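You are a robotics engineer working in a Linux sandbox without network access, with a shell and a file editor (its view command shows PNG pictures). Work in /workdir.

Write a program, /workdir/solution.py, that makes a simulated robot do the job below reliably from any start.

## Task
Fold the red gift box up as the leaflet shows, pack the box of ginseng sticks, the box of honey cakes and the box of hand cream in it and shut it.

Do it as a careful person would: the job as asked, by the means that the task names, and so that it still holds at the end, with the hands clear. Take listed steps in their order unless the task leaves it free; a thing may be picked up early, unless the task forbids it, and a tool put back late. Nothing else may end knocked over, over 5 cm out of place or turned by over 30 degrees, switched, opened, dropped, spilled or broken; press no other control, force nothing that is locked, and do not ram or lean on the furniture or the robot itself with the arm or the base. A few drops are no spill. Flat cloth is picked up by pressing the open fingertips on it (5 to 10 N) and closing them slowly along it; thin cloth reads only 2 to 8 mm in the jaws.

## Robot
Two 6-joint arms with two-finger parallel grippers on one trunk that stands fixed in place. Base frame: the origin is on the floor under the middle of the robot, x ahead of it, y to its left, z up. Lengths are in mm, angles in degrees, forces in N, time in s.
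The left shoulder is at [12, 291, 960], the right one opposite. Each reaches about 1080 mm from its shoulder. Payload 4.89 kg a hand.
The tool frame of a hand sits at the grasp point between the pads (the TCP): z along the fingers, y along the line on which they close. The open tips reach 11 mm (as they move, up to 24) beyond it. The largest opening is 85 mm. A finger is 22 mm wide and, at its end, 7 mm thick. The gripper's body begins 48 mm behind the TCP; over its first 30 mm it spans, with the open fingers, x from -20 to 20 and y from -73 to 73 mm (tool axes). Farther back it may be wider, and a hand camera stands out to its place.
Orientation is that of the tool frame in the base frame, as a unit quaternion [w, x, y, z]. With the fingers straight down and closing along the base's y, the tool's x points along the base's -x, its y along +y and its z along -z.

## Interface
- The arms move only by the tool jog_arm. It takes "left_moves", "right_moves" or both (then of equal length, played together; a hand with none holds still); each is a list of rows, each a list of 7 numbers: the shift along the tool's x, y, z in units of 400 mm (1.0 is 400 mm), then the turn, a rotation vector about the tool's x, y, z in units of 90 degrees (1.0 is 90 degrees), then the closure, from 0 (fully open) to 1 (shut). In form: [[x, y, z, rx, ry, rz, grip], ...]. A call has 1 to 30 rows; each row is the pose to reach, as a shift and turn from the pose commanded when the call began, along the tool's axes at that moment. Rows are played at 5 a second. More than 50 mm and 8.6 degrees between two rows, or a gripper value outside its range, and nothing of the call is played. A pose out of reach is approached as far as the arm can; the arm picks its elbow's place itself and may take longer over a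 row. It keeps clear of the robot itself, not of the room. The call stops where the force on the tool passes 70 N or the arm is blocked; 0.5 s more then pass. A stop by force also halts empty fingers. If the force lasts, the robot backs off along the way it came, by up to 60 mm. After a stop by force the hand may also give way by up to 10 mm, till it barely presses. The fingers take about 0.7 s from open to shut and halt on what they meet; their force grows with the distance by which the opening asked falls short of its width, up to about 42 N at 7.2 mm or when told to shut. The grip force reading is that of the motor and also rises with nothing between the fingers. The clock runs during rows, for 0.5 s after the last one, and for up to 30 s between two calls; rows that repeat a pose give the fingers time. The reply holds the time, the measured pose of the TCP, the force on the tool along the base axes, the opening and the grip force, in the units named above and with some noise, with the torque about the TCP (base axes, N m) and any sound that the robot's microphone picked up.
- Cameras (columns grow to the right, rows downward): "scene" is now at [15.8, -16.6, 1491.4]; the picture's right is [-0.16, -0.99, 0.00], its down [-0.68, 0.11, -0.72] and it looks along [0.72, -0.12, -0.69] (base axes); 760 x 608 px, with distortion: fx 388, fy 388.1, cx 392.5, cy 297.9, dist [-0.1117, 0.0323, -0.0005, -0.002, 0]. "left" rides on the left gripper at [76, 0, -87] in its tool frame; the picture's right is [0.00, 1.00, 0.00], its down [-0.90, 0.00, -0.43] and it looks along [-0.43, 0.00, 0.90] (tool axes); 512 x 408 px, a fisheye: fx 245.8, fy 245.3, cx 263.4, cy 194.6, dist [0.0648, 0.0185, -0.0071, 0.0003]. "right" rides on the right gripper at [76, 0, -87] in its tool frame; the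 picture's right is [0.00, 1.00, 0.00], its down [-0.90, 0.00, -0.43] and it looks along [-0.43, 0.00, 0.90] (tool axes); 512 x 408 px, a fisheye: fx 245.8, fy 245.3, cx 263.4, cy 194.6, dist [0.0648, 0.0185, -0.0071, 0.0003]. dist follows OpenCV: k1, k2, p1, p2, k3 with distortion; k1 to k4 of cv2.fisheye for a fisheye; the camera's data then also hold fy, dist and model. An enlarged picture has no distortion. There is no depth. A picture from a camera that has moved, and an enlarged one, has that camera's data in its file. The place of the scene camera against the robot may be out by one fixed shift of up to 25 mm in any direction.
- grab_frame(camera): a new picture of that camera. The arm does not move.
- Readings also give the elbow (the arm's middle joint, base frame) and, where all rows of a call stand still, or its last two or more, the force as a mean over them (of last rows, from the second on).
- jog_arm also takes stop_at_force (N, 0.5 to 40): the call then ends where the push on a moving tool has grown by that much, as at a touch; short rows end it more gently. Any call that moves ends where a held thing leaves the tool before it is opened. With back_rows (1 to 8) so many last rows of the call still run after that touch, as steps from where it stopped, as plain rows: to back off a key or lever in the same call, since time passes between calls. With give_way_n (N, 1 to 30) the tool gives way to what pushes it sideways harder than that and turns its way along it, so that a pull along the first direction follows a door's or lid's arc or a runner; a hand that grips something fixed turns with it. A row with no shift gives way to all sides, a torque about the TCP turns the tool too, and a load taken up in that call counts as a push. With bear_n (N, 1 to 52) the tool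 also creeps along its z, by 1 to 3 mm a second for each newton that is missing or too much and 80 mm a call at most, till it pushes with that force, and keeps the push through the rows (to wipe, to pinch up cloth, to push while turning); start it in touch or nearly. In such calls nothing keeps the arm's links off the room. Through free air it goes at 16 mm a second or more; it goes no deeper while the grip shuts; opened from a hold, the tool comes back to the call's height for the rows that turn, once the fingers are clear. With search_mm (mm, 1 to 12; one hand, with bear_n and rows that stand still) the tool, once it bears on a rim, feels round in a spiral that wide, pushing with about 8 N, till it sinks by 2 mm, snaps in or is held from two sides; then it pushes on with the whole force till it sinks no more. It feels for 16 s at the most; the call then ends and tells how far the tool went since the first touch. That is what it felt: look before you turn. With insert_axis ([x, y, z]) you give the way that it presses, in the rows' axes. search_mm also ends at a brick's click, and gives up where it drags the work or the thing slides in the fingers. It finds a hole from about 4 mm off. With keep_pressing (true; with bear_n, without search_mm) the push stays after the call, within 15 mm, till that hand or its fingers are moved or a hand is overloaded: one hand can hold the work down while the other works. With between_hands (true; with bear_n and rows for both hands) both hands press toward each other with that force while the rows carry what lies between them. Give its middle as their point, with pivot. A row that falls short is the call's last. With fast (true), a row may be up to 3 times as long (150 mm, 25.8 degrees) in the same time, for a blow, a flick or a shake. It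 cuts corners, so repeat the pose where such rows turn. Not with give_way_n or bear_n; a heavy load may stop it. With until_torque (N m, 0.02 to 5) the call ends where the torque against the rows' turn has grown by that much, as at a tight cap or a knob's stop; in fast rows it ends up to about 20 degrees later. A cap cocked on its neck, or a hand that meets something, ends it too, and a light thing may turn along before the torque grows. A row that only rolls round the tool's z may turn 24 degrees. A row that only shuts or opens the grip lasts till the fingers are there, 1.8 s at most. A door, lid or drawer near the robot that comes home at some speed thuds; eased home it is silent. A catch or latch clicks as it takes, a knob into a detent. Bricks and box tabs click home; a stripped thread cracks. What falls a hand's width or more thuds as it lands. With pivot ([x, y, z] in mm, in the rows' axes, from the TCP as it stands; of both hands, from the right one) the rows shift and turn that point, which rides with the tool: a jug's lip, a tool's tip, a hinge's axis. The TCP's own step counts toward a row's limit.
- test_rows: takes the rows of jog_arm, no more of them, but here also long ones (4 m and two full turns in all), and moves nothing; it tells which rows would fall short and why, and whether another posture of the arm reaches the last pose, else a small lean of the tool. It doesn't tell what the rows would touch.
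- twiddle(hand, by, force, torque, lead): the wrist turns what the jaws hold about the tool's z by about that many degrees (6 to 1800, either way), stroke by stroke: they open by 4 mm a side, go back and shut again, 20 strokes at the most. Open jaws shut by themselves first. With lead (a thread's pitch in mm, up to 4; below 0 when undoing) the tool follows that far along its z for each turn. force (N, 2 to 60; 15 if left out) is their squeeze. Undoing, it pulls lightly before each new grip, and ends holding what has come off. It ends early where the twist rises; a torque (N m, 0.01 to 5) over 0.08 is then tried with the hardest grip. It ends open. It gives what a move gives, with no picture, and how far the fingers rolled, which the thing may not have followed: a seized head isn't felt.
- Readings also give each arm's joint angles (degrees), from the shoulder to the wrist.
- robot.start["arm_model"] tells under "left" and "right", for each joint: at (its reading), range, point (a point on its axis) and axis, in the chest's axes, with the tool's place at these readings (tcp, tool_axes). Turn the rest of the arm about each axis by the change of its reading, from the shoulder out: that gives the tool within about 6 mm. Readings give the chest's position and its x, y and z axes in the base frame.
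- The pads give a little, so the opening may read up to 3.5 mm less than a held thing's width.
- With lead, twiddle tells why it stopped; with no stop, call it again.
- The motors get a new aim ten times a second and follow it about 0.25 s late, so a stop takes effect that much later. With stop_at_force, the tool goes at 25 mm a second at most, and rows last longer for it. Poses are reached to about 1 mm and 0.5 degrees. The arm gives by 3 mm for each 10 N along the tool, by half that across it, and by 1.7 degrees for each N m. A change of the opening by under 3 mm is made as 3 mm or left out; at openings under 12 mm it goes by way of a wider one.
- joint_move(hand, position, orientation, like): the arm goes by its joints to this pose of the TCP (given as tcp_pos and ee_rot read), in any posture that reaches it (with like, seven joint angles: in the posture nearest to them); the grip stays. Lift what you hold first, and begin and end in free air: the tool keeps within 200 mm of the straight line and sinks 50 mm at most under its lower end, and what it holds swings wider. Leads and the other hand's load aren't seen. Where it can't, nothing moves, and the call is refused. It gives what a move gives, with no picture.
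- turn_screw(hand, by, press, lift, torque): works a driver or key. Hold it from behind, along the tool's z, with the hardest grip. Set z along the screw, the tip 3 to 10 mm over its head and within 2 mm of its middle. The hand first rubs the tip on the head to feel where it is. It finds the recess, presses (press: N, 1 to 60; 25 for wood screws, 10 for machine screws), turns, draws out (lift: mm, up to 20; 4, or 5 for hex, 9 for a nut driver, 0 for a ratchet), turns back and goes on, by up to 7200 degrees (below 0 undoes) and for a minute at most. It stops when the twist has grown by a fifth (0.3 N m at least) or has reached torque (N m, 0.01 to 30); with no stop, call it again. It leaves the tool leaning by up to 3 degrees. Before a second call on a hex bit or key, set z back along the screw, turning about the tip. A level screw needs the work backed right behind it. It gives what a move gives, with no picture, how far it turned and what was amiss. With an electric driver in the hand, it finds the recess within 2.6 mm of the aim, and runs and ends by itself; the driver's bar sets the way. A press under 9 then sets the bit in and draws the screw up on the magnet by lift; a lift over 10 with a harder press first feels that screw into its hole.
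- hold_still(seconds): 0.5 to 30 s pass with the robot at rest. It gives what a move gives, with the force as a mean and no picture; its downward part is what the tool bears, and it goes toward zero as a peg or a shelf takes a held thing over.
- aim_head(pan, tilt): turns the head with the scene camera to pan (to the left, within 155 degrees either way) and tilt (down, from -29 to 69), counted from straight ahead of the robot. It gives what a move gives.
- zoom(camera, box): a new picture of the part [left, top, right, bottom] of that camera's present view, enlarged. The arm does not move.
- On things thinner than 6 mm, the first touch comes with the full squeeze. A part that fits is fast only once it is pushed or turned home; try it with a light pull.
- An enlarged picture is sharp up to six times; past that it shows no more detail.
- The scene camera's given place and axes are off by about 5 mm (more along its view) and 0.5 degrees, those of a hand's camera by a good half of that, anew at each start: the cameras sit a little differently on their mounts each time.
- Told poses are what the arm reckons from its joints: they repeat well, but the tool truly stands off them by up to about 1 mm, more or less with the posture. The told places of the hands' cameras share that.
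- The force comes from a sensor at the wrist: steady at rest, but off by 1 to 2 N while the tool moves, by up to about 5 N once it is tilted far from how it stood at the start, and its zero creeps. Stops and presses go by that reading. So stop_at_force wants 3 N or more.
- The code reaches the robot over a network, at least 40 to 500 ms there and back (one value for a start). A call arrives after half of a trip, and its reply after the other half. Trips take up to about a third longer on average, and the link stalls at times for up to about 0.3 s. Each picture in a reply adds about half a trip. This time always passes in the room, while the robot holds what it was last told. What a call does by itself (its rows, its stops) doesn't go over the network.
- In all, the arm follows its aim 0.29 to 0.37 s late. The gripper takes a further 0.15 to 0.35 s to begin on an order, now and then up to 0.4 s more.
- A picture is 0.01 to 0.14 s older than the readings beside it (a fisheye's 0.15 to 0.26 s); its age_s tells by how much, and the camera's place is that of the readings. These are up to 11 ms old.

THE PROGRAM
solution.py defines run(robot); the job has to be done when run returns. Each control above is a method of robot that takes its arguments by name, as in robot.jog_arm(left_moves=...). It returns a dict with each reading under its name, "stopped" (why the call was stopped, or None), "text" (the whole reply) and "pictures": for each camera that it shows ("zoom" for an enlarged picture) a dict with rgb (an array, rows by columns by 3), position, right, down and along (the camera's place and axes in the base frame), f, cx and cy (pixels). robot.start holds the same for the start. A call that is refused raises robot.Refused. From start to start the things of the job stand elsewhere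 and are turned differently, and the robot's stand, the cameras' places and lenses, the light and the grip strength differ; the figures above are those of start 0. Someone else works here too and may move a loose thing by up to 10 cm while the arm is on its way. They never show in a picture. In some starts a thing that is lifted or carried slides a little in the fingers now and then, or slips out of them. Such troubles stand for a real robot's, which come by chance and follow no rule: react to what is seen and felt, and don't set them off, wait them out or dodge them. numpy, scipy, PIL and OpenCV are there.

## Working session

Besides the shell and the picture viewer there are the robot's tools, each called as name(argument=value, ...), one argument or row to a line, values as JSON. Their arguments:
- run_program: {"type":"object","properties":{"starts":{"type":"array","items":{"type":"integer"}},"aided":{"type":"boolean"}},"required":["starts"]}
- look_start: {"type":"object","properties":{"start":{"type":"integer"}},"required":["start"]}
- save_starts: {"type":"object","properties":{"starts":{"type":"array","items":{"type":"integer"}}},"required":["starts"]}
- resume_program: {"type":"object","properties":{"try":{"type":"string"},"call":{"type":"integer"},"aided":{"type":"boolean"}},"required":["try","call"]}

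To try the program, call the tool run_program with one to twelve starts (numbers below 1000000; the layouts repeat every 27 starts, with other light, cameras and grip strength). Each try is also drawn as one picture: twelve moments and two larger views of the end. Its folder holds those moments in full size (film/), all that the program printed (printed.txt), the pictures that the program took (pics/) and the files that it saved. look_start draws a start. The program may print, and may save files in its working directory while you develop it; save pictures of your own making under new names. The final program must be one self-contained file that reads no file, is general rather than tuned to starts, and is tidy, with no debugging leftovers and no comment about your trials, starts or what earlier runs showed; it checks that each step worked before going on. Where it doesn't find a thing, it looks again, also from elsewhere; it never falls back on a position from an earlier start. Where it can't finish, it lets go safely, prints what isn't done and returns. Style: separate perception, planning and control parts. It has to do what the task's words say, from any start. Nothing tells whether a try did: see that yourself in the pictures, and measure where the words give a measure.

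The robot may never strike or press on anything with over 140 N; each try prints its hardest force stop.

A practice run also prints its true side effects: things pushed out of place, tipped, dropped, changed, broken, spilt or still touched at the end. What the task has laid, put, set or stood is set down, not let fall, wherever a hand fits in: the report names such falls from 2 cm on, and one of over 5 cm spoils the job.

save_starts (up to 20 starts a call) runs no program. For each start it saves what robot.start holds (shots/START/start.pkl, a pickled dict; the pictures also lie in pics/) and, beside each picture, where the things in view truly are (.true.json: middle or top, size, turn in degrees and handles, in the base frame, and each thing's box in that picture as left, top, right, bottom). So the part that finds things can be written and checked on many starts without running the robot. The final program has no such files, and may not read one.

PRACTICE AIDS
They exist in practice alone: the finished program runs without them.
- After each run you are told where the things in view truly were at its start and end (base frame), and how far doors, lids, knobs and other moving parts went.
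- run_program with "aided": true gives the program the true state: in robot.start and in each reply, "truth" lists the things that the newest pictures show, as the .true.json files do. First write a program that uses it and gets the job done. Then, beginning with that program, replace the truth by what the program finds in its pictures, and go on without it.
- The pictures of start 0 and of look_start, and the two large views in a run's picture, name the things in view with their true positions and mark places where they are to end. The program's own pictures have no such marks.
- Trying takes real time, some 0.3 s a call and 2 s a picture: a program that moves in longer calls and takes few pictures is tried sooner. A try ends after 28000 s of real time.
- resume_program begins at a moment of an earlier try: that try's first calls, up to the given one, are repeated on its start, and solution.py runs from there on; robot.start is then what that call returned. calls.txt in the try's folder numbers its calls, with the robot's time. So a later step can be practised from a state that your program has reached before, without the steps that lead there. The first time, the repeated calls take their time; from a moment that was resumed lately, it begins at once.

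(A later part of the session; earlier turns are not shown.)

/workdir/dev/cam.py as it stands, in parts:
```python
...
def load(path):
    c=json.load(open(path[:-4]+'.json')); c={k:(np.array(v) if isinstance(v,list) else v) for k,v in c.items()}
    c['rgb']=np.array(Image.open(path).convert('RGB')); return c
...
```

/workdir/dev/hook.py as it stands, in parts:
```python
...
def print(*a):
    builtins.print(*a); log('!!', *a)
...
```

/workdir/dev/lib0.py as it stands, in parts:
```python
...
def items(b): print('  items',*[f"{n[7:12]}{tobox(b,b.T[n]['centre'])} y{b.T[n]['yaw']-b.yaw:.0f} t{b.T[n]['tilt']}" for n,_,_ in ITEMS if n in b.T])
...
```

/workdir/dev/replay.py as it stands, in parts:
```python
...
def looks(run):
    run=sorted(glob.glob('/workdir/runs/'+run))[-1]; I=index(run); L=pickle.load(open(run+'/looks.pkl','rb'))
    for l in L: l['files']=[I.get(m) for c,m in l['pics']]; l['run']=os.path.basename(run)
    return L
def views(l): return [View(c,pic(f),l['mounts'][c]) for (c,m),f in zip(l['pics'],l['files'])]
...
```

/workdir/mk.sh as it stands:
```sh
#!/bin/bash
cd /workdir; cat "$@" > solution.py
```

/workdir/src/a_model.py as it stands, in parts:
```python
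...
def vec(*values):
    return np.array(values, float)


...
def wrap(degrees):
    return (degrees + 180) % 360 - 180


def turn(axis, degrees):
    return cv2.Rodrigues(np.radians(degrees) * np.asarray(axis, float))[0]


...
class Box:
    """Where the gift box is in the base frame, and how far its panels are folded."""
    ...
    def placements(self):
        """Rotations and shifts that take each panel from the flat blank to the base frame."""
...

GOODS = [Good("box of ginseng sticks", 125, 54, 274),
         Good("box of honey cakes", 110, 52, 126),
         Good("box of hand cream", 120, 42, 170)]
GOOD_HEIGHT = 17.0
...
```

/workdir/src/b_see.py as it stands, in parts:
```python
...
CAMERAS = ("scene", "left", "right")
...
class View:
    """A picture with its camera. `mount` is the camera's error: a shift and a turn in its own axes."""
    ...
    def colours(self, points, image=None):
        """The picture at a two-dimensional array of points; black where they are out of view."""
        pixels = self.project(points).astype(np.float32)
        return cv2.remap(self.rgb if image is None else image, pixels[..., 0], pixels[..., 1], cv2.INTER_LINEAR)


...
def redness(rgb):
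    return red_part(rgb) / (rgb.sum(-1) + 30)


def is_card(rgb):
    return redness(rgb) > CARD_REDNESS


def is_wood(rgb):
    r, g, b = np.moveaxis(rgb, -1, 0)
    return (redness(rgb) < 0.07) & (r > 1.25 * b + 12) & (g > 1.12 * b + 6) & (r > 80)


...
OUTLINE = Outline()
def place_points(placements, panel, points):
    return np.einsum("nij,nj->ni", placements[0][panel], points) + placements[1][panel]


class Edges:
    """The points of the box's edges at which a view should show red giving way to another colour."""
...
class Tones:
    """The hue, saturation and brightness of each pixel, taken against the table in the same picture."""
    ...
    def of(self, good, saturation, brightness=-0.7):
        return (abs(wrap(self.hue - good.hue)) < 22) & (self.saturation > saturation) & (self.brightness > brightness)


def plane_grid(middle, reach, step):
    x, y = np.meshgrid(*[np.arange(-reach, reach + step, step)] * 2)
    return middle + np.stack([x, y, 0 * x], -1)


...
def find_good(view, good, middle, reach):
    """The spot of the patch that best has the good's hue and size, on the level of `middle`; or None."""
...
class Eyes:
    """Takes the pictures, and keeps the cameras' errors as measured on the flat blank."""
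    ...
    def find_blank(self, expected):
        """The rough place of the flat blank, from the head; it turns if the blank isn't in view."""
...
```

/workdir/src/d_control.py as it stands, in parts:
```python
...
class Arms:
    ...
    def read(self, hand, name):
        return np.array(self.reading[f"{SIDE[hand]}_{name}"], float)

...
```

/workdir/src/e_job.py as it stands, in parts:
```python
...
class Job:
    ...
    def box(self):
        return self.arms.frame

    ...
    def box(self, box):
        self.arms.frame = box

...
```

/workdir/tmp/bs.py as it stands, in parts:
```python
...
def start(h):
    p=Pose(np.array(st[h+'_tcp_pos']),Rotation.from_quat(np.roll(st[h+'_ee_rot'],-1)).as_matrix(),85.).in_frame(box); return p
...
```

```bash
cd /workdir && cat tmp/t1.py; ls shots | tr '\n' ' '; ls tmp/*.py | tr '\n' ' '
```

```text
import sys,pickle,json,time
exec(open('src/a_model.py').read()+open('src/b_see.py').read())
np.set_printoptions(precision=1,suppress=True,linewidth=220)
for n in range(27):
    st=pickle.load(open(f'shots/{n}/start.pkl','rb')); b={t['name']:t for t in json.load(open(f'shots/{n}/pics/000_scene.true.json'))['things']}['red gift box']
    M={c:np.zeros(6) for c in CAMERAS}; V=[View(c,st['pictures'][c],M[c]) for c in CAMERAS]; t=time.time()
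    box=search_box(V[0],Box(vec(700,-50,725),0),300,25,np.arange(-180,180,10)); box=search_box(V[0],box,24,6,np.arange(-8,9,2)); b0=box
    box=search_box(V[1],box,48,6,np.arange(-4,5,2)); t1=time.time()-t
    box,M=fit_box(V[1:],box,M,{},3,{c:[2,2,2,.25,.25,.25] for c in CAMERAS[1:]})
    print(n,(b0.origin-b['centre'])[:2],round(b0.yaw-b['yaw']),'fit',box.origin-b['centre']+(0,0,1),round(box.yaw-b['yaw'],1),support(V[1:],box),M['left'],M['right'],f'{t1:.1f} {time.time()-t:.1f}')
0 1 10 11 12 13 14 15 16 17 18 19 2 20 21 22 23 24 25 26 3 4 5 6 7 8 9 tmp/bs.py tmp/bs2.py tmp/c1.py tmp/c2.py tmp/c3.py tmp/c4.py tmp/c5.py tmp/col.py tmp/col2.py tmp/fe.py tmp/g.py tmp/g2.py tmp/g3.py tmp/g4.py tmp/g5.py tmp/geo.py tmp/l.py tmp/l1.py tmp/mkstate.py tmp/mont.py tmp/p1.py tmp/p2.py tmp/p3.py tmp/p4.py tmp/p5.py tmp/r1.py tmp/r2.py tmp/r3.py tmp/t1.py tmp/t2.py tmp/t3.py tmp/unused.py 
```

save_starts(
  starts=[1000,1001,1002,1003,1004,1005,1006,1007,1008,1009,1010,1011,1012,1013,1014,1015,1016,1017,1018,1019],
)

```text
shots/1000: start.pkl, pics/000_scene.true.json, pics/000_right.true.json, pics/000_left.true.json
shots/1001: start.pkl, pics/000_scene.true.json, pics/000_right.true.json, pics/000_left.true.json
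shots/1002: start.pkl, pics/000_scene.true.json, pics/000_right.true.json, pics/000_left.true.json
shots/1003: start.pkl, pics/000_scene.true.json, pics/000_right.true.json, pics/000_left.true.json
shots/1004: start.pkl, pics/000_scene.true.json, pics/000_right.true.json, pics/000_left.true.json
shots/1005: start.pkl, pics/000_scene.true.json, pics/000_right.true.json, pics/000_left.true.json
shots/1006: start.pkl, pics/000_scene.true.json, pics/000_right.true.json, pics/000_left.true.json
shots/1007: start.pkl, pics/000_scene.true.json, pics/000_right.true.json, pics/000_left.true.json
shots/1008: start.pkl, pics/000_scene.true.json, pics/000_right.true.json, pics/000_left.true.json
shots/1009: start.pkl, pics/000_scene.true.json, pics/000_right.true.json, pics/000_left.true.json
shots/1010: start.pkl, pics/000_scene.true.json, pics/000_right.true.json, pics/000_left.true.json
shots/1011: start.pkl, pics/000_scene.true.json, pics/000_right.true.json, pics/000_left.true.json
shots/1012: start.pkl, pics/000_scene.true.json, pics/000_right.true.json, pics/000_left.true.json
shots/1013: start.pkl, pics/000_scene.true.json, pics/000_right.true.json, pics/000_left.true.json
shots/1014: start.pkl, pics/000_scene.true.json, pics/000_right.true.json, pics/000_left.true.json
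shots/1015: start.pkl, pics/000_scene.true.json, pics/000_right.true.json, pics/000_left.true.json
shots/1016: start.pkl, pics/000_scene.true.json, pics/000_right.true.json, pics/000_left.true.json
shots/1017: start.pkl, pics/000_scene.true.json, pics/000_right.true.json, pics/000_left.true.json
shots/1018: start.pkl, pics/000_scene.true.json, pics/000_right.true.json, pics/000_left.true.json
shots/1019: start.pkl, pics/000_scene.true.json, pics/000_right.true.json, pics/000_left.true.json
```

save_starts(
  starts=[1020,1021,1022,1023,1024,1025,1026,1027,1028,1029,1030,1031,1032,1033,1034,1035,1036,1037,1038,1039],
)

```text
shots/1020: start.pkl, pics/000_scene.true.json, pics/000_right.true.json, pics/000_left.true.json
shots/1021: start.pkl, pics/000_scene.true.json, pics/000_right.true.json, pics/000_left.true.json
shots/1022: start.pkl, pics/000_scene.true.json, pics/000_right.true.json, pics/000_left.true.json
shots/1023: start.pkl, pics/000_scene.true.json, pics/000_right.true.json, pics/000_left.true.json
shots/1024: start.pkl, pics/000_scene.true.json, pics/000_right.true.json, pics/000_left.true.json
shots/1025: start.pkl, pics/000_scene.true.json, pics/000_right.true.json, pics/000_left.true.json
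shots/1026: start.pkl, pics/000_scene.true.json, pics/000_right.true.json, pics/000_left.true.json
shots/1027: start.pkl, pics/000_scene.true.json, pics/000_right.true.json, pics/000_left.true.json
shots/1028: start.pkl, pics/000_scene.true.json, pics/000_right.true.json, pics/000_left.true.json
shots/1029: start.pkl, pics/000_scene.true.json, pics/000_right.true.json, pics/000_left.true.json
shots/1030: start.pkl, pics/000_scene.true.json, pics/000_right.true.json, pics/000_left.true.json
shots/1031: start.pkl, pics/000_scene.true.json, pics/000_right.true.json, pics/000_left.true.json
shots/1032: start.pkl, pics/000_scene.true.json, pics/000_right.true.json, pics/000_left.true.json
shots/1033: start.pkl, pics/000_scene.true.json, pics/000_right.true.json, pics/000_left.true.json
shots/1034: start.pkl, pics/000_scene.true.json, pics/000_right.true.json, pics/000_left.true.json
shots/1035: start.pkl, pics/000_scene.true.json, pics/000_right.true.json, pics/000_left.true.json
shots/1036: start.pkl, pics/000_scene.true.json, pics/000_right.true.json, pics/000_left.true.json
shots/1037: start.pkl, pics/000_scene.true.json, pics/000_right.true.json, pics/000_left.true.json
shots/1038: start.pkl, pics/000_scene.true.json, pics/000_right.true.json, pics/000_left.true.json
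shots/1039: start.pkl, pics/000_scene.true.json, pics/000_right.true.json, pics/000_left.true.json
```

save_starts(
  starts=[1040,1041,1042,1043,1044,1045,1046,1047,1048,1049,1050,1051,1052,1053,1054,1055,1056,1057,1058,1059],
)

```text
shots/1040: start.pkl, pics/000_scene.true.json, pics/000_right.true.json, pics/000_left.true.json
shots/1041: start.pkl, pics/000_scene.true.json, pics/000_right.true.json, pics/000_left.true.json
shots/1042: start.pkl, pics/000_scene.true.json, pics/000_right.true.json, pics/000_left.true.json
shots/1043: start.pkl, pics/000_scene.true.json, pics/000_right.true.json, pics/000_left.true.json
shots/1044: start.pkl, pics/000_scene.true.json, pics/000_right.true.json, pics/000_left.true.json
shots/1045: start.pkl, pics/000_scene.true.json, pics/000_right.true.json, pics/000_left.true.json
shots/1046: start.pkl, pics/000_scene.true.json, pics/000_right.true.json, pics/000_left.true.json
shots/1047: start.pkl, pics/000_scene.true.json, pics/000_right.true.json, pics/000_left.true.json
shots/1048: start.pkl, pics/000_scene.true.json, pics/000_right.true.json, pics/000_left.true.json
shots/1049: start.pkl, pics/000_scene.true.json, pics/000_right.true.json, pics/000_left.true.json
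shots/1050: start.pkl, pics/000_scene.true.json, pics/000_right.true.json, pics/000_left.true.json
shots/1051: start.pkl, pics/000_scene.true.json, pics/000_right.true.json, pics/000_left.true.json
shots/1052: start.pkl, pics/000_scene.true.json, pics/000_right.true.json, pics/000_left.true.json
shots/1053: start.pkl, pics/000_scene.true.json, pics/000_right.true.json, pics/000_left.true.json
shots/1054: start.pkl, pics/000_scene.true.json, pics/000_right.true.json, pics/000_left.true.json
shots/1055: start.pkl, pics/000_scene.true.json, pics/000_right.true.json, pics/000_left.true.json
shots/1056: start.pkl, pics/000_scene.true.json, pics/000_right.true.json, pics/000_left.true.json
shots/1057: start.pkl, pics/000_scene.true.json, pics/000_right.true.json, pics/000_left.true.json
shots/1058: start.pkl, pics/000_scene.true.json, pics/000_right.true.json, pics/000_left.true.json
shots/1059: start.pkl, pics/000_scene.true.json, pics/000_right.true.json, pics/000_left.true.json
```

```bash
cd /workdir && cat > tmp/many.py <<'E'
import sys,pickle,json,time,glob,os
exec(open('src/a_model.py').read()+open('src/b_see.py').read())
np.set_printoptions(precision=2,suppress=True,linewidth=220)
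R={}
def rec(k,n,v): R.setdefault(k,[]).append((float(v),n))
for d in sorted(glob.glob('shots/*'),key=lambda s:int(s[6:])):
    n=int(d[6:]); st=pickle.load(open(f'{d}/start.pkl','rb')); T={}
    for c in CAMERAS: T.update({t['name']:t for t in json.load(open(f'{d}/pics/000_{c}.true.json'))['things']})
    b=T['red gift box']; tb=Box(vec(*b['centre'][:2],725),b['yaw'])
    V={c:View(c,st['pictures'][c],np.zeros(6)) for c in CAMERAS}
    e=Eyes(None); e.view=lambda c:V[c]; e.aim=lambda p:(print(n,'aimed'),V['scene'])[1]
    try: box,_=e.find_blank(vec(685,60,725))
    except Mishap: print(n,'blank not found'); continue
    rec('blank err',n,np.linalg.norm((box.origin-tb.origin)[:2])); rec('blank yaw',n,abs(box.yaw-tb.yaw))
    faces=place_points(tb.placements(),OUTLINE.face_panel,OUTLINE.face_point)
    rec('card share',n,is_card(V['scene'].colours(place_points(box.placements(),OUTLINE.face_panel,OUTLINE.face_point)[None])).mean())
    for c,v in V.items():
        rgb=v.colours(faces[None])[0]; r=redness(rgb); r=r[r>0.06]
        if len(r)>30: rec(f'card red {c}',n,np.median(r)); rec(f'card light {c}',n,np.median(rgb.sum(1)[redness(rgb)>.06]))
        E=Edges(v,tb); ring=(E.point+35*E.across)[E.bare]; rgb=v.colours(ring[None])[0]; rgb=rgb[(rgb.sum(1)>200)&(redness(rgb)<.1)]
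        if len(rgb)>30: rec(f'wood red {c}',n,np.median(redness(rgb))); rec(f'wood share {c}',n,is_wood(rgb).mean()); rec(f'wood r/b {c}',n,np.median(rgb[:,0]/rgb[:,2])); rec(f'wood g/b {c}',n,np.median(rgb[:,1]/rgb[:,2])); rec(f'wood r {c}',n,np.median(rgb[:,0]))
    for g in GOODS:
        t=T.get(g.name)
        if not t: continue
        top=vec(*t['centre'][:2],746)
        for c in('scene','right'):
            s=find_good(V[c],g,top+vec(20,-20,0),200 if c=='right' else 330)
            err=99 if s is None else np.linalg.norm((s.middle-top)[:2]); rec(f'{g.name[7:12]} err {c}',n,err)
            if err<50:
                pts=plane_grid(s.middle,200,1.); tn=Tones(V[c].colours(pts)); l=(pts-s.middle)@turn(Z,s.heading); m=(abs(l[...,0])<g.length/2-5)&(abs(l[...,1])<g.width/2-5)
                rec(f'{g.name[7:12]} hue {c}',n,np.median(wrap(tn.hue[m]-g.hue))); rec(f'{g.name[7:12]} sat {c}',n,np.median(tn.saturation[m])); rec(f'{g.name[7:12]} bri {c}',n,np.median(tn.brightness[m]))
for k,a in R.items():
    a.sort(); f=lambda x:' '.join(f'{v:.3g}({n})' for v,n in x)
    print(f'{k:18s} n{len(a)} low {f(a[:3])} med {a[len(a)//2][0]:.3g} high {f(a[-4:])}', sum(v==99 for v,_ in a) or '')
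E
timeout 570 python3 tmp/many.py
```

```text
blank err          n87 low 3.61(23) 3.61(1054) 4.47(7) med 18.8 high 41.2(1031) 42(1058) 51.9(19) 51.9(16) 
blank yaw          n87 low 0(3) 0(5) 0(8) med 1 high 1(1059) 2(14) 2(1025) 2(1052) 
card share         n87 low 0.917(1010) 0.922(16) 0.937(1025) med 0.99 high 1(1031) 1(1043) 1(1053) 1(1058) 
card red scene     n87 low 0.154(3) 0.154(1008) 0.156(1029) med 0.17 high 0.184(1046) 0.186(18) 0.187(1015) 0.196(13) 
card light scene   n87 low 196(1020) 211(1008) 217(1048) med 280 high 365(20) 371(1040) 374(25) 379(1057) 
wood red scene     n87 low -0.0018(3) -0.00111(1008) 0.000191(1024) med 0.0117 high 0.0237(1015) 0.0238(18) 0.024(1046) 0.0365(13) 
wood share scene   n87 low 0.812(1045) 0.821(1047) 0.827(1005) med 0.917 high 0.989(1037) 0.99(1013) 0.992(1050) 0.993(1015) 
wood r/b scene     n87 low 1.6(25) 1.74(1039) 1.75(1030) med 1.99 high 2.2(0) 2.25(16) 2.37(1015) 2.42(13) 
wood g/b scene     n87 low 1.32(25) 1.39(19) 1.41(1041) med 1.52 high 1.61(13) 1.64(0) 1.64(16) 1.65(1015) 
wood r scene       n87 low 135(1020) 146(1008) 157(1048) med 194 high 234(1049) 241(1040) 243(1) 243(20) 
card red left      n87 low 0.149(1033) 0.151(3) 0.151(1029) med 0.167 high 0.179(1018) 0.18(24) 0.181(1011) 0.181(1021) 
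card light left    n87 low 240(1021) 241(1012) 250(1039) med 310 high 406(10) 427(25) 446(3) 456(1057) 
wood red left      n87 low -0.00554(1001) -0.00221(1029) -0.00203(25) med 0.00881 high 0.0211(1011) 0.0218(1018) 0.0218(24) 0.0219(1054) 
wood share left    n87 low 0.579(1033) 0.602(1057) 0.738(1030) med 0.948 high 0.996(1040) 0.996(1002) 1(14) 1(1025) 
wood r/b left      n87 low 1.5(1001) 1.55(25) 1.57(1020) med 1.94 high 2.22(1018) 2.24(24) 2.27(1015) 2.34(1011) 
wood g/b left      n87 low 1.31(1010) 1.31(25) 1.32(1001) med 1.5 high 1.62(1) 1.63(1011) 1.64(1012) 1.69(1015) 
wood r left        n87 low 169(1039) 171(1012) 174(1020) med 211 high 251(10) 253(3) 254(25) 254(1057) 
card red right     n87 low 0.13(1019) 0.136(1017) 0.14(22) med 0.161 high 0.173(4) 0.175(1015) 0.177(1046) 0.181(23) 
card light right   n87 low 236(1021) 279(1008) 282(1046) med 386 high 461(16) 467(1049) 476(1017) 493(1019) 
wood red right     n87 low -0.0326(8) -0.0315(16) -0.0299(1049) med 0.00309 high 0.0136(7) 0.0138(19) 0.018(23) 0.0185(1046) 
wood share right   n87 low 0.25(12) 0.268(1045) 0.283(1019) med 0.682 high 0.932(1046) 0.938(1054) 0.941(1037) 0.968(24) 
wood r/b right     n87 low 1.05(12) 1.16(1045) 1.16(1005) med 1.58 high 2.03(24) 2.06(1013) 2.09(1015) 2.19(1021) 
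wood g/b right     n87 low 1.01(12) 1.07(1005) 1.09(1028) med 1.37 high 1.54(24) 1.56(1015) 1.58(1013) 1.64(1021) 
wood r right       n87 low 132(1045) 183(1021) 186(2) med 230 high 254(8) 254(1006) 254(14) 254(16) 
ginse err scene    n87 low 1.19(1017) 2.32(17) 3.87(1006) med 23.9 high 55.6(1000) 58.5(1007) 60.5(19) 77.6(16) 
ginse hue scene    n79 low -2.3(1045) -1.88(1021) -0.823(1012) med 0.905 high 2.52(1032) 2.59(12) 2.69(1013) 3.89(1011) 
ginse sat scene    n79 low 0.357(1057) 0.363(1030) 0.378(3) med 0.558 high 0.596(1008) 0.6(18) 0.601(9) 0.601(1043) 
ginse bri scene    n79 low -0.0987(1008) -0.091(9) -0.0906(1034) med -0.0526 high -0.00877(1003) -0.0067(26) 0.00411(1001) 0.00615(1021) 
ginse err right    n87 low 0.322(13) 0.672(18) 1.78(0) med 12.9 high 99(1049) 99(1051) 99(1052) 99(1057) 37
ginse hue right    n50 low -87(1021) -23.8(6) -12.5(19) med 1.31 high 6.01(1054) 6.89(1037) 8.86(1055) 9.81(1042) 
ginse sat right    n50 low 0.134(6) 0.147(5) 0.148(1021) med 0.307 high 0.548(1054) 0.55(0) 0.556(1040) 0.564(17) 
ginse bri right    n50 low -0.145(1047) -0.107(1008) -0.0982(1054) med -0.0415 high 0.0288(1041) 0.0327(19) 0.0382(1021) 0.0538(6) 
honey err scene    n87 low 2.76(1017) 3.07(14) 3.4(1014) med 24.5 high 59.5(1026) 61.6(19) 82.7(16) 99(3) 1
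honey hue scene    n78 low -16.6(1057) -14.8(1032) -12.6(1030) med -0.607 high 7.78(1010) 8.84(1004) 9.98(13) 10.9(1015) 
honey sat scene    n78 low 0.225(1011) 0.262(4) 0.262(18) med 0.302 high 0.357(1) 0.359(20) 0.359(7) 0.371(1040) 
honey bri scene    n78 low 0.117(1032) 0.118(1057) 0.132(1030) med 0.295 high 0.334(1012) 0.335(24) 0.336(4) 0.348(1003) 
honey err right    n87 low 1.31(1016) 1.75(0) 2.96(11) med 99 high 99(1055) 99(1056) 99.1(3) 109(6) 44
honey hue right    n37 low -20.5(1029) -20.4(1023) -20.1(19) med -13.5 high -2.72(1012) 0.539(17) 0.865(1046) 3.45(1015) 
honey sat right    n37 low 0.233(25) 0.258(21) 0.26(1053) med 0.296 high 0.37(1012) 0.372(1) 0.372(1038) 0.394(1036) 
honey bri right    n37 low 0.076(1029) 0.0793(1001) 0.0799(25) med 0.123 high 0.261(1012) 0.267(1015) 0.294(1038) 0.295(1046) 
hand  err scene    n87 low 2.12(14) 3.11(1014) 3.47(1001) med 24.8 high 61.4(1026) 61.6(1000) 65.1(19) 85.1(16) 
hand  hue scene    n79 low -5.67(1057) -4.66(3) -4.15(11) med -0.321 high 5.13(1013) 6.27(18) 6.84(1011) 8.21(1004) 
hand  sat scene    n79 low 0.313(1057) 0.323(3) 0.381(1030) med 0.497 high 0.543(1046) 0.553(1008) 0.555(0) 0.558(1050) 
hand  bri scene    n79 low -0.076(1011) -0.0537(1004) -0.047(18) med 0.0249 high 0.0586(1002) 0.0686(1003) 0.0701(1029) 0.0765(7) 
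hand  err right    n87 low 4.4(1050) 4.43(21) 4.55(1016) med 99 high 99(1052) 99(1056) 99(1057) 99(1058) 65
hand  hue right    n22 low -19.3(1036) -18.7(21) -18.1(1053) med -8.35 high -3.06(1050) -2.74(1037) -2.61(1043) 3.09(1034) 
hand  sat right    n22 low 0.143(1055) 0.17(21) 0.214(1053) med 0.3 high 0.423(1050) 0.44(1012) 0.461(17) 0.467(1040) 
hand  bri right    n22 low -0.0249(17) 0.0145(1034) 0.0377(1009) med 0.0779 high 0.0977(1012) 0.127(14) 0.136(1) 0.165(1036) 
```

```bash
cd /workdir && python3 - <<'E'
from PIL import Image,ImageDraw
L=[(1019,'right'),(1049,'right'),(12,'right'),(1057,'right'),(1021,'right'),(1029,'right'),(1057,'left'),(1057,'scene'),(1020,'scene')]
M=Image.new('RGB',(3*480,3*384))
for i,(n,c) in enumerate(L):
    im=Image.open(f'shots/{n}/pics/000_{c}.png').convert('RGB').resize((480,384)); ImageDraw.Draw(im).text((4,2),f'{n} {c}',fill=(0,255,0),font_size=16); M.paste(im,(i%3*480,i//3*384))
M.save('tmp/s.jpg',quality=88)
E
```

```text
(no output)
```

View /workdir/tmp/s.jpg

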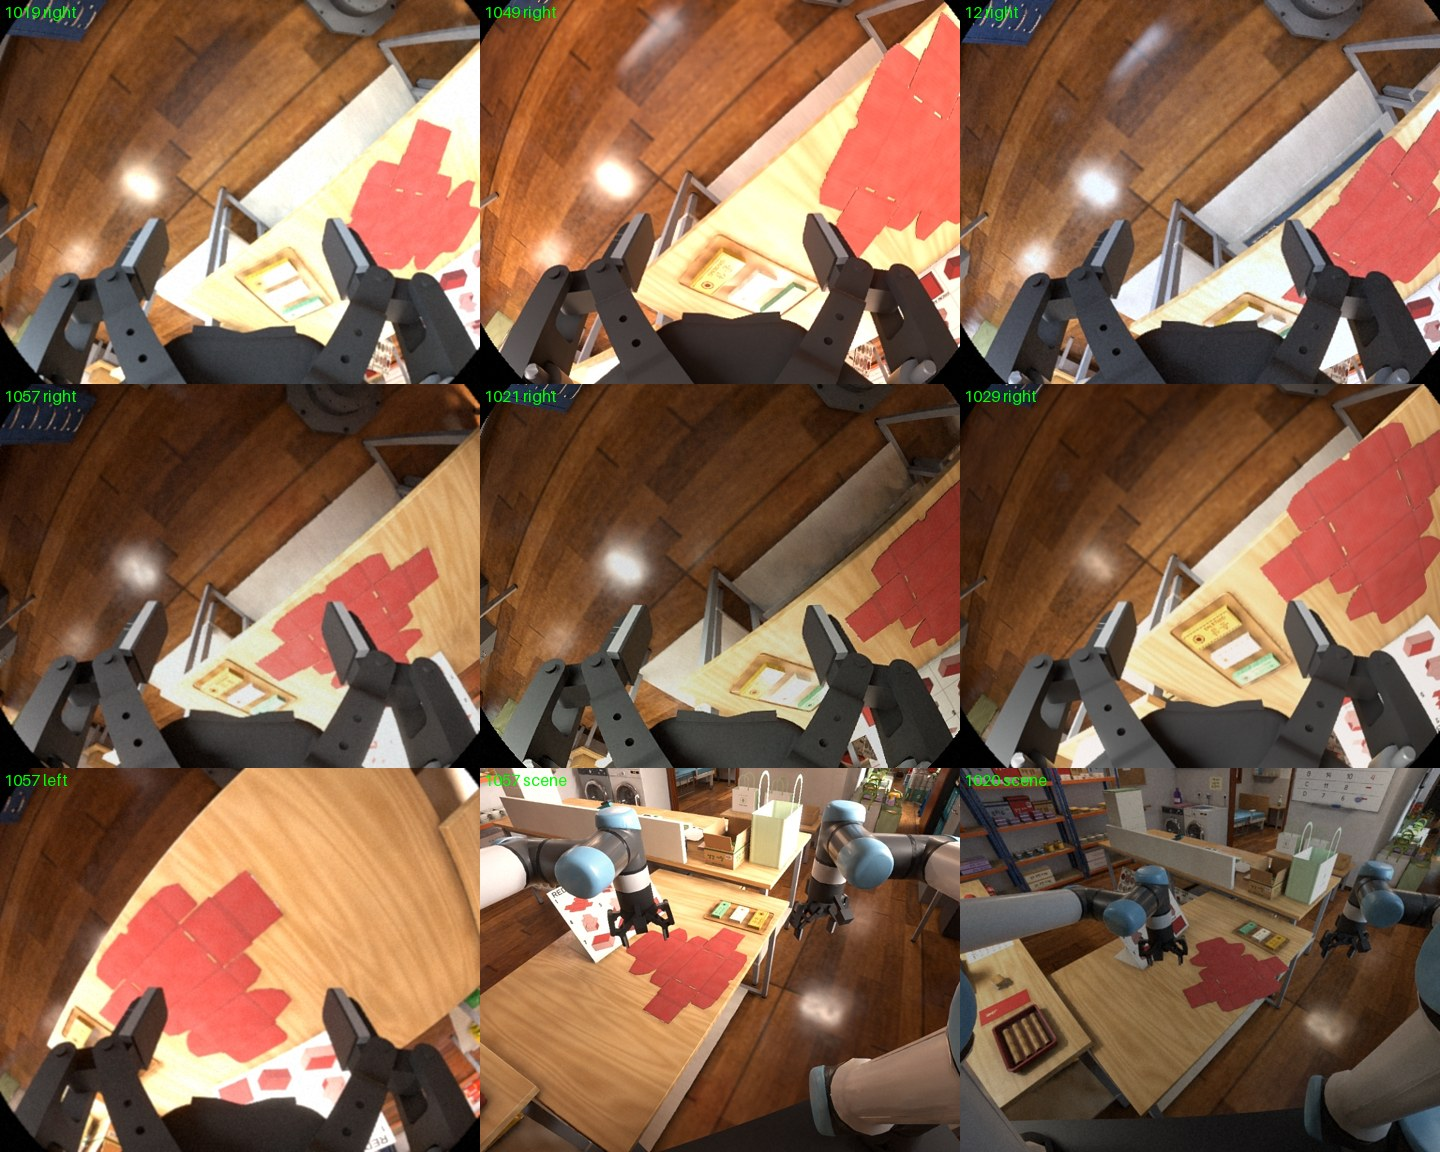

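```bash
cd /workdir && cat > tmp/g6.py <<'E'
exec(open('/workdir/dev/replay.py').read())
R={}
for run in sorted(glob.glob('runs/039*'))+sorted(glob.glob('runs/04*'))+sorted(glob.glob('runs/05*')):
    if not os.path.exists(run+'/looks.pkl'): continue
    for l in looks(os.path.basename(run)):
        if l['kind']!='good' or not l['files'][0] or not l['truth']: continue
        v=views(l)[0]; g=[g for g in GOODS if g.name==l['good']][0]; t=l['truth']
        if np.linalg.norm((l['middle']-t['centre'])[:2])>l['reach']-60: continue
        s=find_good(v,g,l['middle'],l['reach'])
        if s is None: print('none',run,l['n'],g.name,v.camera,l['reach']); continue
        step=max(l['reach']/200,1); pts=plane_grid(l['middle'],l['reach'],step); tn=Tones(v.colours(pts)); q=(pts-s.middle)@turn(Z,s.heading); m=(abs(q[...,0])<g.length/2-5)&(abs(q[...,1])<g.width/2-5)
        for k,x in dict(hue=np.median(wrap(tn.hue[m]-g.hue)),sat=np.median(tn.saturation[m]),share=tn.of(g,.12)[m].mean()).items(): R.setdefault((g.name[7:12],v.camera,k),[]).append((float(x),run[5:]))
for k,a in sorted(R.items()):
    a.sort(); f=lambda x:' '.join(f'{v:.3g}({n[:3]}/{n[9:]})' for v,n in x)
    print(k,f'n{len(a)} low {f(a[:3])} med {a[len(a)//2][0]:.3g} high {f(a[-2:])}')
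E
timeout 570 python3 tmp/g6.py
```

```text
none runs/040_start115 98 box of hand cream right 200
none runs/041_start120 66 box of honey cakes scene 330
none runs/041_start120 92 box of honey cakes scene 330
none runs/048_start105 135 box of honey cakes scene 330
('ginse', 'right', 'hue') n76 low -15.2(041/124) -11.1(041/124) -9.7(050/215) med -1.96 high 0.425(048/104) 2.89(040/103)
('ginse', 'right', 'sat') n76 low 0.303(041/124) 0.33(041/124) 0.356(050/215) med 0.595 high 0.698(040/106) 0.7(041/106)
('ginse', 'right', 'share') n76 low 0.861(050/215) 0.867(041/124) 0.894(041/118) med 0.954 high 0.979(041/122) 0.979(040/117)
('ginse', 'scene', 'hue') n72 low -15.4(050/215) -10.4(041/124) -7.54(050/215) med -2.55 high 2.53(040/104) 3.17(041/120)
('ginse', 'scene', 'sat') n72 low 0.233(050/215) 0.327(041/124) 0.346(040/102) med 0.614 high 0.673(040/104) 0.684(048/104)
('ginse', 'scene', 'share') n72 low 0.776(050/215) 0.861(041/120) 0.871(050/217) med 0.957 high 0.982(041/105) 0.983(041/116)
('hand ', 'right', 'hue') n90 low -14.3(048/105) -8.33(041/124) -7.12(041/124) med -1.1 high 6.16(041/102) 7.37(040/104)
('hand ', 'right', 'sat') n90 low 0.323(040/102) 0.357(050/215) 0.37(041/102) med 0.507 high 0.552(041/126) 0.553(041/126)
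('hand ', 'right', 'share') n90 low 0.652(048/105) 0.913(048/105) 0.942(040/104) med 0.977 high 0.985(041/123) 0.986(041/116)
('hand ', 'scene', 'hue') n66 low -17.2(041/124) -13.8(041/124) -10.7(041/120) med -2 high 7.28(040/104) 10.6(040/104)
('hand ', 'scene', 'sat') n66 low 0.26(041/120) 0.336(041/124) 0.356(041/102) med 0.51 high 0.548(039/0) 0.551(040/121)
('hand ', 'scene', 'share') n66 low 0.899(041/120) 0.917(041/124) 0.922(040/104) med 0.976 high 0.993(051/220) 0.995(051/220)
('honey', 'right', 'hue') n139 low -14.3(050/215) -13.5(040/102) -13.5(041/102) med 4.14 high 10.8(041/127) 11.2(050/219)
('honey', 'right', 'sat') n139 low 0.191(040/105) 0.191(040/105) 0.191(040/105) med 0.289 high 0.407(040/103) 0.408(050/219)
('honey', 'right', 'share') n139 low 0.838(040/102) 0.845(041/102) 0.846(040/105) med 0.934 high 0.981(048/105) 0.982(050/219)
('honey', 'scene', 'hue') n86 low -21.1(041/120) -15.3(050/215) -15.2(041/124) med 1.07 high 15.7(048/104) 15.7(048/104)
('honey', 'scene', 'sat') n86 low 0.242(048/104) 0.242(048/104) 0.243(048/104) med 0.335 high 0.402(041/123) 0.404(040/117)
('honey', 'scene', 'share') n86 low 0.739(041/120) 0.741(041/124) 0.821(050/215) med 0.96 high 1(048/104) 1(048/104)
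```

```bash
cd /workdir && sed -i 's/125, 54, 274/125, 54, 271/; s/110, 52, 126/110, 52, 123/; s/120, 42, 170/120, 42, 167/' src/a_model.py && timeout 500 python3 tmp/g4.py all | cut -c1-220; ./mk.sh src/*.py dev/hook.py
```

```text
Traceback (most recent call last):
  File "/workdir/tmp/g4.py", line 3, in <module>
    D=[l for run in sorted(glob.glob('runs/039*'))+sorted(glob.glob('runs/04*')) for l in looks(os.path.basename(run)) if l['kind'] in('good','inbox') and l['files'][0]] if len(sys.argv)>1 else pickle.load(open('tmp/goods.pkl','rb'))
                                                                                          ~~~~~^^^^^^^^^^^^^^^^^^^^^^^
  File "<string>", line 14, in looks
FileNotFoundError: [Errno 2] No such file or directory: '/workdir/runs/042_start201/looks.pkl'
```

run_program(
  starts=[1057,1020,1019,1021],
  aided=true,
)

```text
start 1057: the program ran to its end; ended at 945 s after 463 calls; force stops 0; side effects: none; picture: runs/055_start1057/film.png
truly, at the start (base frame, mm): red gift box middle [730.0, -154.0, 726.0], turned -49.0 degrees; box of ginseng sticks middle [932.0, -472.0, 737.0], turned -43.0 degrees; red gift box inside top [733.0, -152.0, 728.0], turned -49.0 degrees; box of honey cakes middle [994.0, -404.0, 737.0], turned -43.0 degrees; box of hand cream middle [1057.0, -336.0, 737.0], turned -43.0 degrees; red gift box left inner wall middle [587.0, 9.0, 726.0], turned to 0.0 degrees (shut 90.0, open 0.0); red gift box left wall top middle [613.0, -21.0, 726.0], turned to 0.0 degrees (shut 90.0, open 0.0); red gift box left outer wall middle [640.0, -52.0, 726.0], turned to -0.0 degrees (shut 90.0, open 0.0); red gift box left front ear middle [578.0, -125.0, 726.0], turned to -0.0 degrees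 (shut 90.0, open 0.0); red gift box left back ear middle [722.0, 0.0, 726.0], turned to 0.0 degrees (shut 90.0, open 0.0); red gift box front wall middle [657.0, -218.0, 726.0], turned to 0.0 degrees (shut 90.0, open 0.0); red gift box left lid wing middle [798.0, 58.0, 726.0], turned to 0.0 degrees (shut 90.0, open 0.0); red gift box back wall middle [803.0, -91.0, 726.0], turned to -0.0 degrees (shut 90.0, open 0.0); red gift box right front ear middle [738.0, -308.0, 726.0], turned to -0.0 degrees (shut 90.0, open 0.0); red gift box lid middle [874.0, -29.0, 726.0], turned to -0.0 degrees (shut 90.0, open 0.0)
truly, at the end (base frame, mm): red gift box middle [577.0, 57.0, 726.0], turned -88.0 degrees; red gift box right wall top middle [580.0, -38.0, 802.0], turned to 87.2 degrees (shut 90.0, open 0.0); red gift box left wall top middle [575.0, 152.0, 801.0], turned to 93.1 degrees (shut 90.0, open 0.0); red gift box right outer wall middle [580.0, -41.0, 764.0], turned to 89.6 degrees (shut 90.0, open 0.0); red gift box right front ear middle [547.0, -39.0, 763.0], turned to 89.5 degrees (shut 90.0, open 0.0); red gift box left outer wall middle [575.0, 156.0, 764.0], turned to 89.7 degrees (shut 90.0, open 0.0); red gift box left front ear middle [542.0, 151.0, 763.0], turned to 89.5 degrees (shut 90.0, open 0.0); red gift box right inner wall middle [580.0, -34.0, 765.0], turned to 92.2 degrees (shut 90.0, open 0.0); red gift box right lid wing middle [582.0, -27.0, 771.0], turned to 95.3 degrees (shut 90.0, open 0.0); red gift box left inner wall middle [575.0, 148.0, 764.0], turned to 86.4 degrees (shut 90.0, open 0.0); red gift box left lid wing middle [577.0, 141.0, 771.0], turned to 95.5 degrees (shut 90.0, open 0.0); red gift box lid middle [578.0, 57.0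, 799.0], turned to 91.3 degrees (shut 90.0, open 0.0); red gift box front wall middle [518.0, 55.0, 764.0], turned to 89.3 degrees (shut 90.0, open 0.0); red gift box tuck flap middle [521.0, 55.0, 763.0], turned to 88.4 degrees (shut 90.0, open 0.0); red gift box back wall middle [636.0, 59.0, 764.0], turned to 91.0 degrees (shut 90.0, open 0.0)
truly, parts that move: red gift box left inner wall turns from 90 (shut) to 0 (open) degrees: 0 at the start, 0 to 110 on the way, 86.4 at the end; red gift box left wall top turns from 90 (shut) to 0 (open) degrees: 0 at the start, -0.8 to 97.3 on the way, 93.1 at the end; red gift box left outer wall turns from 90 (shut) to 0 (open) degrees: -0 at the start, -0 to 90.3 on the way, 89.7 at the end; red gift box left front ear turns from 90 (shut) to 0 (open) degrees: -0 at the start, -28.1 to 147.7 on the way, 89.5 at the end; red gift box left back ear turns from 90 (shut) to 0 (open) degrees: 0 at the start, -35 to 146.8 on the way, 89.5 at the end; red gift box front wall turns from 90 (shut) to 0 (open) degrees: 0 at the start, 0 to 147.3 on the way, 89.3 at the end; red gift box left lid wing turns from 90 (shut) to 0 (open) degrees: 0 at the start, 0 to 161.9 on the way, 95.5 at the end; red gift box back wall turns from 90 (shut) to 0 (open) degrees: -0 at the start, -0.8 to 149.9 on the way, 91 at the end
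Could not pack the box of honey cakes: the gift box can't be made out
The gift box is folded, packed and shut.

start 1020: the program ran to its end; ended at 785 s after 411 calls; force stops 0; side effects: none; picture: runs/055_start1020/film.png
truly, at the start (base frame, mm): red gift box middle [706.0, -192.0, 726.0], turned -67.0 degrees; box of ginseng sticks middle [951.0, -425.0, 737.0], turned -47.0 degrees; red gift box inside top [709.0, -191.0, 728.0], turned -67.0 degrees; box of honey cakes middle [1019.0, -363.0, 737.0], turned -47.0 degrees; box of hand cream middle [1087.0, -300.0, 737.0], turned -47.0 degrees; red gift box left inner wall middle [621.0, 8.0, 726.0], turned to 0.0 degrees (shut 90.0, open 0.0); red gift box left wall top middle [637.0, -30.0, 726.0], turned to 0.0 degrees (shut 90.0, open 0.0); red gift box left outer wall middle [653.0, -67.0, 726.0], turned to -0.0 degrees (shut 90.0, open 0.0); red gift box right front ear middle [666.0, -341.0, 726.0], turned to -0.0 degrees (shut 90.0, open 0.0); red gift box left front ear middle [571.0, -118.0, 726.0], turned to -0.0 degrees (shut 90.0, open 0.0); red gift box left back ear middle [746.0, -43.0, 726.0], turned to 0.0 degrees (shut 90.0, open 0.0); red gift box front wall middle [617.0, -230.0, 726.0], turned to -0.0 degrees (shut 90.0, open 0.0); red gift box right wall top middle [775.0, -355.0, 726.0], turned to 0.0 degrees (shut 90.0, open 0.0); red gift box right inner wall middle [791.0, -392.0, 726.0], turned to 0.0 degrees (shut 90.0, open 0.0); red gift box right outer wall middle [759.0, -318.0, 726.0], turned to -0.0 degrees (shut 90.0, open 0.0); red gift box left lid wing middle [837.0, -12.0, 726.0], turned to 0.0 degrees (shut 90.0, open 0.0)
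truly, at the end (base frame, mm): red gift box middle [581.0, 59.0, 726.0], turned -89.0 degrees; red gift box right wall top middle [583.0, -36.0, 801.0], turned to 92.2 degrees (shut 90.0, open 0.0); red gift box left wall top middle [578.0, 154.0, 801.0], turned to 92.8 degrees (shut 90.0, open 0.0); red gift box right front ear middle [550.0, -37.0, 763.0], turned to 89.5 degrees (shut 90.0, open 0.0); red gift box right outer wall middle [583.0, -40.0, 764.0], turned to 89.6 degrees (shut 90.0, open 0.0); red gift box left outer wall middle [578.0, 157.0, 764.0], turned to 89.7 degrees (shut 90.0, open 0.0); red gift box left front ear middle [546.0, 153.0, 763.0], turned to 89.5 degrees (shut 90.0, open 0.0); red gift box right inner wall middle [583.0, -33.0, 764.0], turned to 87.2 degrees (shut 90.0, open 0.0); red gift box right lid wing middle [584.0, -26.0, 772.0], turned to 95.4 degrees (shut 90.0, open 0.0); red gift box left inner wall middle [579.0, 150.0, 764.0], turned to 86.7 degrees (shut 90.0, open 0.0); red gift box left lid wing middle [580.0, 143.0, 772.0], turned to 95.2 degrees (shut 90.0, open 0.0); red gift box lid middle [581.0, 59.0, 800.0], turned to 90.1 degrees (shut 90.0, open 0.0); red gift box tuck flap middle [524.0, 58.0, 765.0], turned to 89.6 degrees (shut 90.0, open 0.0); red gift box front wall middle [521.0, 57.0, 764.0], turned to 89.3 degrees (shut 90.0, open 0.0); red gift box back wall middle [639.0, 60.0, 764.0], turned to 91.0 degrees (shut 90.0, open 0.0)
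truly, parts that move: red gift box left inner wall turns from 90 (shut) to 0 (open) degrees: 0 at the start, 0 to 106.8 on the way, 86.7 at the end; red gift box left wall top turns from 90 (shut) to 0 (open) degrees: 0 at the start, -0.8 to 94.7 on the way, 92.8 at the end; red gift box left outer wall turns from 90 (shut) to 0 (open) degrees: -0 at the start, -0 to 90.3 on the way, 89.7 at the end; red gift box right front ear turns from 90 (shut) to 0 (open) degrees: -0 at the start, -35 to 148.7 on the way, 89.5 at the end; red gift box left front ear turns from 90 (shut) to 0 (open) degrees: -0 at the start, -35 to 146.1 on the way, 89.5 at the end; red gift box left back ear turns from 90 (shut) to 0 (open) degrees: 0 at the start, -35.7 to 148.6 on the way, 89.5 at the end; red gift box front wall turns from 90 (shut) to 0 (open) degrees: -0 at the start, -0 to 148.9 on the way, 89.3 at the end; red gift box right wall top turns from 90 (shut) to 0 (open) degrees: 0 at the start, -0.1 to 97.7 on the way, 92.2 at the end
The gift box is folded, packed and shut.

start 1019: the program ran to its end; ended at 832 s after 412 calls; force stops 0; side effects: none; picture: runs/055_start1019/film.png
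truly, at the start (base frame, mm): red gift box middle [773.0, -127.0, 726.0], turned -9.0 degrees; box of ginseng sticks middle [909.0, -428.0, 737.0], turned -56.0 degrees; red gift box inside top [774.0, -123.0, 728.0], turned -9.0 degrees; box of honey cakes middle [985.0, -376.0, 737.0], turned -56.0 degrees; box of hand cream middle [1061.0, -324.0, 737.0], turned -56.0 degrees; red gift box left back ear middle [668.0, -14.0, 726.0], turned to 0.0 degrees (shut 90.0, open 0.0); red gift box left lid wing middle [690.0, 80.0, 726.0], turned to 0.0 degrees (shut 90.0, open 0.0); red gift box left inner wall middle [559.0, -93.0, 726.0], turned to 0.0 degrees (shut 90.0, open 0.0); red gift box left wall top middle [599.0, -99.0, 726.0], turned to 0.0 degrees (shut 90.0, open 0.0); red gift box left outer wall middle [639.0, -106.0, 726.0], turned to -0.0 degrees (shut 90.0, open 0.0); red gift box back wall middle [788.0, -32.0, 726.0], turned to -0.0 degrees (shut 90.0, open 0.0); red gift box lid middle [803.0, 62.0, 726.0], turned to -0.0 degrees (shut 90.0, open 0.0); red gift box left front ear middle [638.0, -202.0, 726.0], turned to -0.0 degrees (shut 90.0, open 0.0); red gift box tuck flap middle [818.0, 152.0, 726.0], turned to -0.0 degrees (shut 90.0, open 0.0); red gift box front wall middle [758.0, -222.0, 726.0], turned to 0.0 degrees (shut 90.0, open 0.0)
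truly, at the end (base frame, mm): red gift box middle [579.0, 60.0, 726.0], turned -90.0 degrees; red gift box right wall top middle [580.0, -35.0, 801.0], turned to 92.0 degrees (shut 90.0, open 0.0); red gift box left wall top middle [578.0, 155.0, 801.0], turned to 92.4 degrees (shut 90.0, open 0.0); red gift box right outer wall middle [580.0, -38.0, 764.0], turned to 89.6 degrees (shut 90.0, open 0.0); red gift box left outer wall middle [578.0, 159.0, 764.0], turned to 89.6 degrees (shut 90.0, open 0.0); red gift box right front ear middle [547.0, -35.0, 763.0], turned to 89.5 degrees (shut 90.0, open 0.0); red gift box left front ear middle [545.0, 155.0, 763.0], turned to 89.5 degrees (shut 90.0, open 0.0); red gift box right inner wall middle [580.0, -31.0, 764.0], turned to 87.5 degrees (shut 90.0, open 0.0); red gift box left inner wall middle [578.0, 152.0, 764.0], turned to 87.1 degrees (shut 90.0, open 0.0); red gift box right lid wing middle [581.0, -24.0, 771.0], turned to 95.2 degrees (shut 90.0, open 0.0); red gift box left lid wing middle [580.0, 145.0, 771.0], turned to 95.0 degrees (shut 90.0, open 0.0); red gift box lid middle [579.0, 60.0, 799.0], turned to 91.1 degrees (shut 90.0, open 0.0); red gift box front wall middle [520.0, 60.0, 764.0], turned to 89.3 degrees (shut 90.0, open 0.0); red gift box tuck flap middle [523.0, 60.0, 763.0], turned to 88.6 degrees (shut 90.0, open 0.0); red gift box back wall middle [637.0, 61.0, 764.0], turned to 91.0 degrees (shut 90.0, open 0.0)
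truly, parts that move: red gift box left back ear turns from 90 (shut) to 0 (open) degrees: 0 at the start, -38.5 to 148.6 on the way, 89.5 at the end; red gift box left lid wing turns from 90 (shut) to 0 (open) degrees: 0 at the start, 0 to 161 on the way, 95 at the end; red gift box left inner wall turns from 90 (shut) to 0 (open) degrees: 0 at the start, 0 to 107.5 on the way, 87.1 at the end; red gift box left wall top turns from 90 (shut) to 0 (open) degrees: 0 at the start, -0.8 to 95.1 on the way, 92.4 at the end; red gift box left outer wall turns from 90 (shut) to 0 (open) degrees: -0 at the start, -0 to 90.3 on the way, 89.6 at the end; red gift box back wall turns from 90 (shut) to 0 (open) degrees: -0 at the start, -0.8 to 150.8 on the way, 91 at the end; red gift box lid turns from 90 (shut) to 0 (open) degrees: -0 at the start, -1.8 to 91.1 on the way, 91.1 at the end; red gift box left front ear turns from 90 (shut) to 0 (open) degrees: -0 at the start, -36.6 to 148.5 on the way, 89.5 at the end
The gift box is folded, packed and shut.

start 1021: the program ran to its end; ended at 699 s after 357 calls; force stops 0; side effects: none; picture: runs/055_start1021/film.png
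truly, at the start (base frame, mm): red gift box middle [668.0, -80.0, 726.0], turned -45.0 degrees; box of ginseng sticks middle [991.0, -467.0, 737.0], turned -27.0 degrees; red gift box inside top [671.0, -77.0, 728.0], turned -45.0 degrees; box of honey cakes middle [1033.0, -385.0, 737.0], turned -27.0 degrees; box of hand cream middle [1075.0, -304.0, 737.0], turned -27.0 degrees; red gift box left outer wall middle [572.0, 17.0, 726.0], turned to -0.0 degrees (shut 90.0, open 0.0); red gift box left wall top middle [544.0, 46.0, 726.0], turned to 0.0 degrees (shut 90.0, open 0.0); red gift box left inner wall middle [515.0, 74.0, 726.0], turned to 0.0 degrees (shut 90.0, open 0.0); red gift box left front ear middle [515.0, -61.0, 726.0], turned to -0.0 degrees (shut 90.0, open 0.0); red gift box left back ear middle [650.0, 73.0, 726.0], turned to 0.0 degrees (shut 90.0, open 0.0); red gift box front wall middle [599.0, -148.0, 726.0], turned to 0.0 degrees (shut 90.0, open 0.0); red gift box back wall middle [737.0, -12.0, 726.0], turned to -0.0 degrees (shut 90.0, open 0.0); red gift box left lid wing middle [723.0, 136.0, 726.0], turned to 0.0 degrees (shut 90.0, open 0.0); red gift box lid middle [804.0, 54.0, 726.0], turned to -0.0 degrees (shut 90.0, open 0.0); red gift box right front ear middle [685.0, -234.0, 726.0], turned to -0.0 degrees (shut 90.0, open 0.0); red gift box right outer wall middle [763.0, -177.0, 726.0], turned to -0.0 degrees (shut 90.0, open 0.0)
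truly, at the end (base frame, mm): red gift box middle [578.0, 59.0, 726.0], turned -89.0 degrees; box of ginseng sticks middle [577.0, 65.0, 736.0], turned -88.0 degrees; red gift box inside top [582.0, 59.0, 728.0], turned -89.0 degrees; box of honey cakes middle [577.0, 62.0, 753.0], turned -88.0 degrees; box of hand cream middle [1075.0, -303.0, 737.0], turned -27.0 degrees; red gift box left lid wing middle [635.0, 175.0, 859.0], turned to 1.1 degrees (shut 90.0, open 0.0); red gift box right lid wing middle [639.0, -55.0, 859.0], turned to 2.2 degrees (shut 90.0, open 0.0); red gift box right wall top middle [580.0, -36.0, 801.0], turned to 93.3 degrees (shut 90.0, open 0.0); red gift box left wall top middle [576.0, 154.0, 801.0], turned to 94.8 degrees (shut 90.0, open 0.0); red gift box right outer wall middle [580.0, -39.0, 764.0], turned to 89.6 degrees (shut 90.0, open 0.0); red gift box right front ear middle [547.0, -37.0, 763.0], turned to 89.5 degrees (shut 90.0, open 0.0); red gift box left outer wall middle [576.0, 158.0, 764.0], turned to 89.7 degrees (shut 90.0, open 0.0); red gift box right inner wall middle [580.0, -32.0, 764.0], turned to 86.2 degrees (shut 90.0, open 0.0); red gift box left inner wall middle [576.0, 151.0, 764.0], turned to 84.8 degrees (shut 90.0, open 0.0); red gift box tuck flap middle [638.0, 60.0, 950.0], turned to -0.0 degrees (shut 90.0, open 0.0); red gift box lid middle [638.0, 60.0, 859.0], turned to 0.2 degrees (shut 90.0, open 0.0)
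truly, parts that move: red gift box left outer wall turns from 90 (shut) to 0 (open) degrees: -0 at the start, -0 to 90.3 on the way, 89.7 at the end; red gift box left wall top turns from 90 (shut) to 0 (open) degrees: 0 at the start, -0.8 to 96.9 on the way, 94.8 at the end; red gift box left inner wall turns from 90 (shut) to 0 (open) degrees: 0 at the start, 0 to 107.5 on the way, 84.8 at the end; red gift box left front ear turns from 90 (shut) to 0 (open) degrees: -0 at the start, -45.2 to 146.6 on the way, 89.5 at the end; red gift box left back ear turns from 90 (shut) to 0 (open) degrees: 0 at the start, -36.8 to 148.5 on the way, 89.5 at the end; red gift box front wall turns from 90 (shut) to 0 (open) degrees: 0 at the start, 0 to 151.4 on the way, 89.3 at the end; red gift box back wall turns from 90 (shut) to 0 (open) degrees: -0 at the start, -0.7 to 150.4 on the way, 89.5 at the end; red gift box left lid wing turns from 90 (shut) to 0 (open) degrees: 0 at the start, 0 to 1.3 on the way, 1.1 at the end
Could not pack the box of honey cakes: it isn't seen in the box
Could not pack the box of honey cakes: it is nowhere to be seen
Could not pack the box of honey cakes: it is nowhere to be seen
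Could not pack the box of honey cakes: it is nowhere to be seen
Not done: pack the box of honey cakes; pack the box of hand cream; turn in the right wing; turn in the left wing; crease the flap; shut the lid
```

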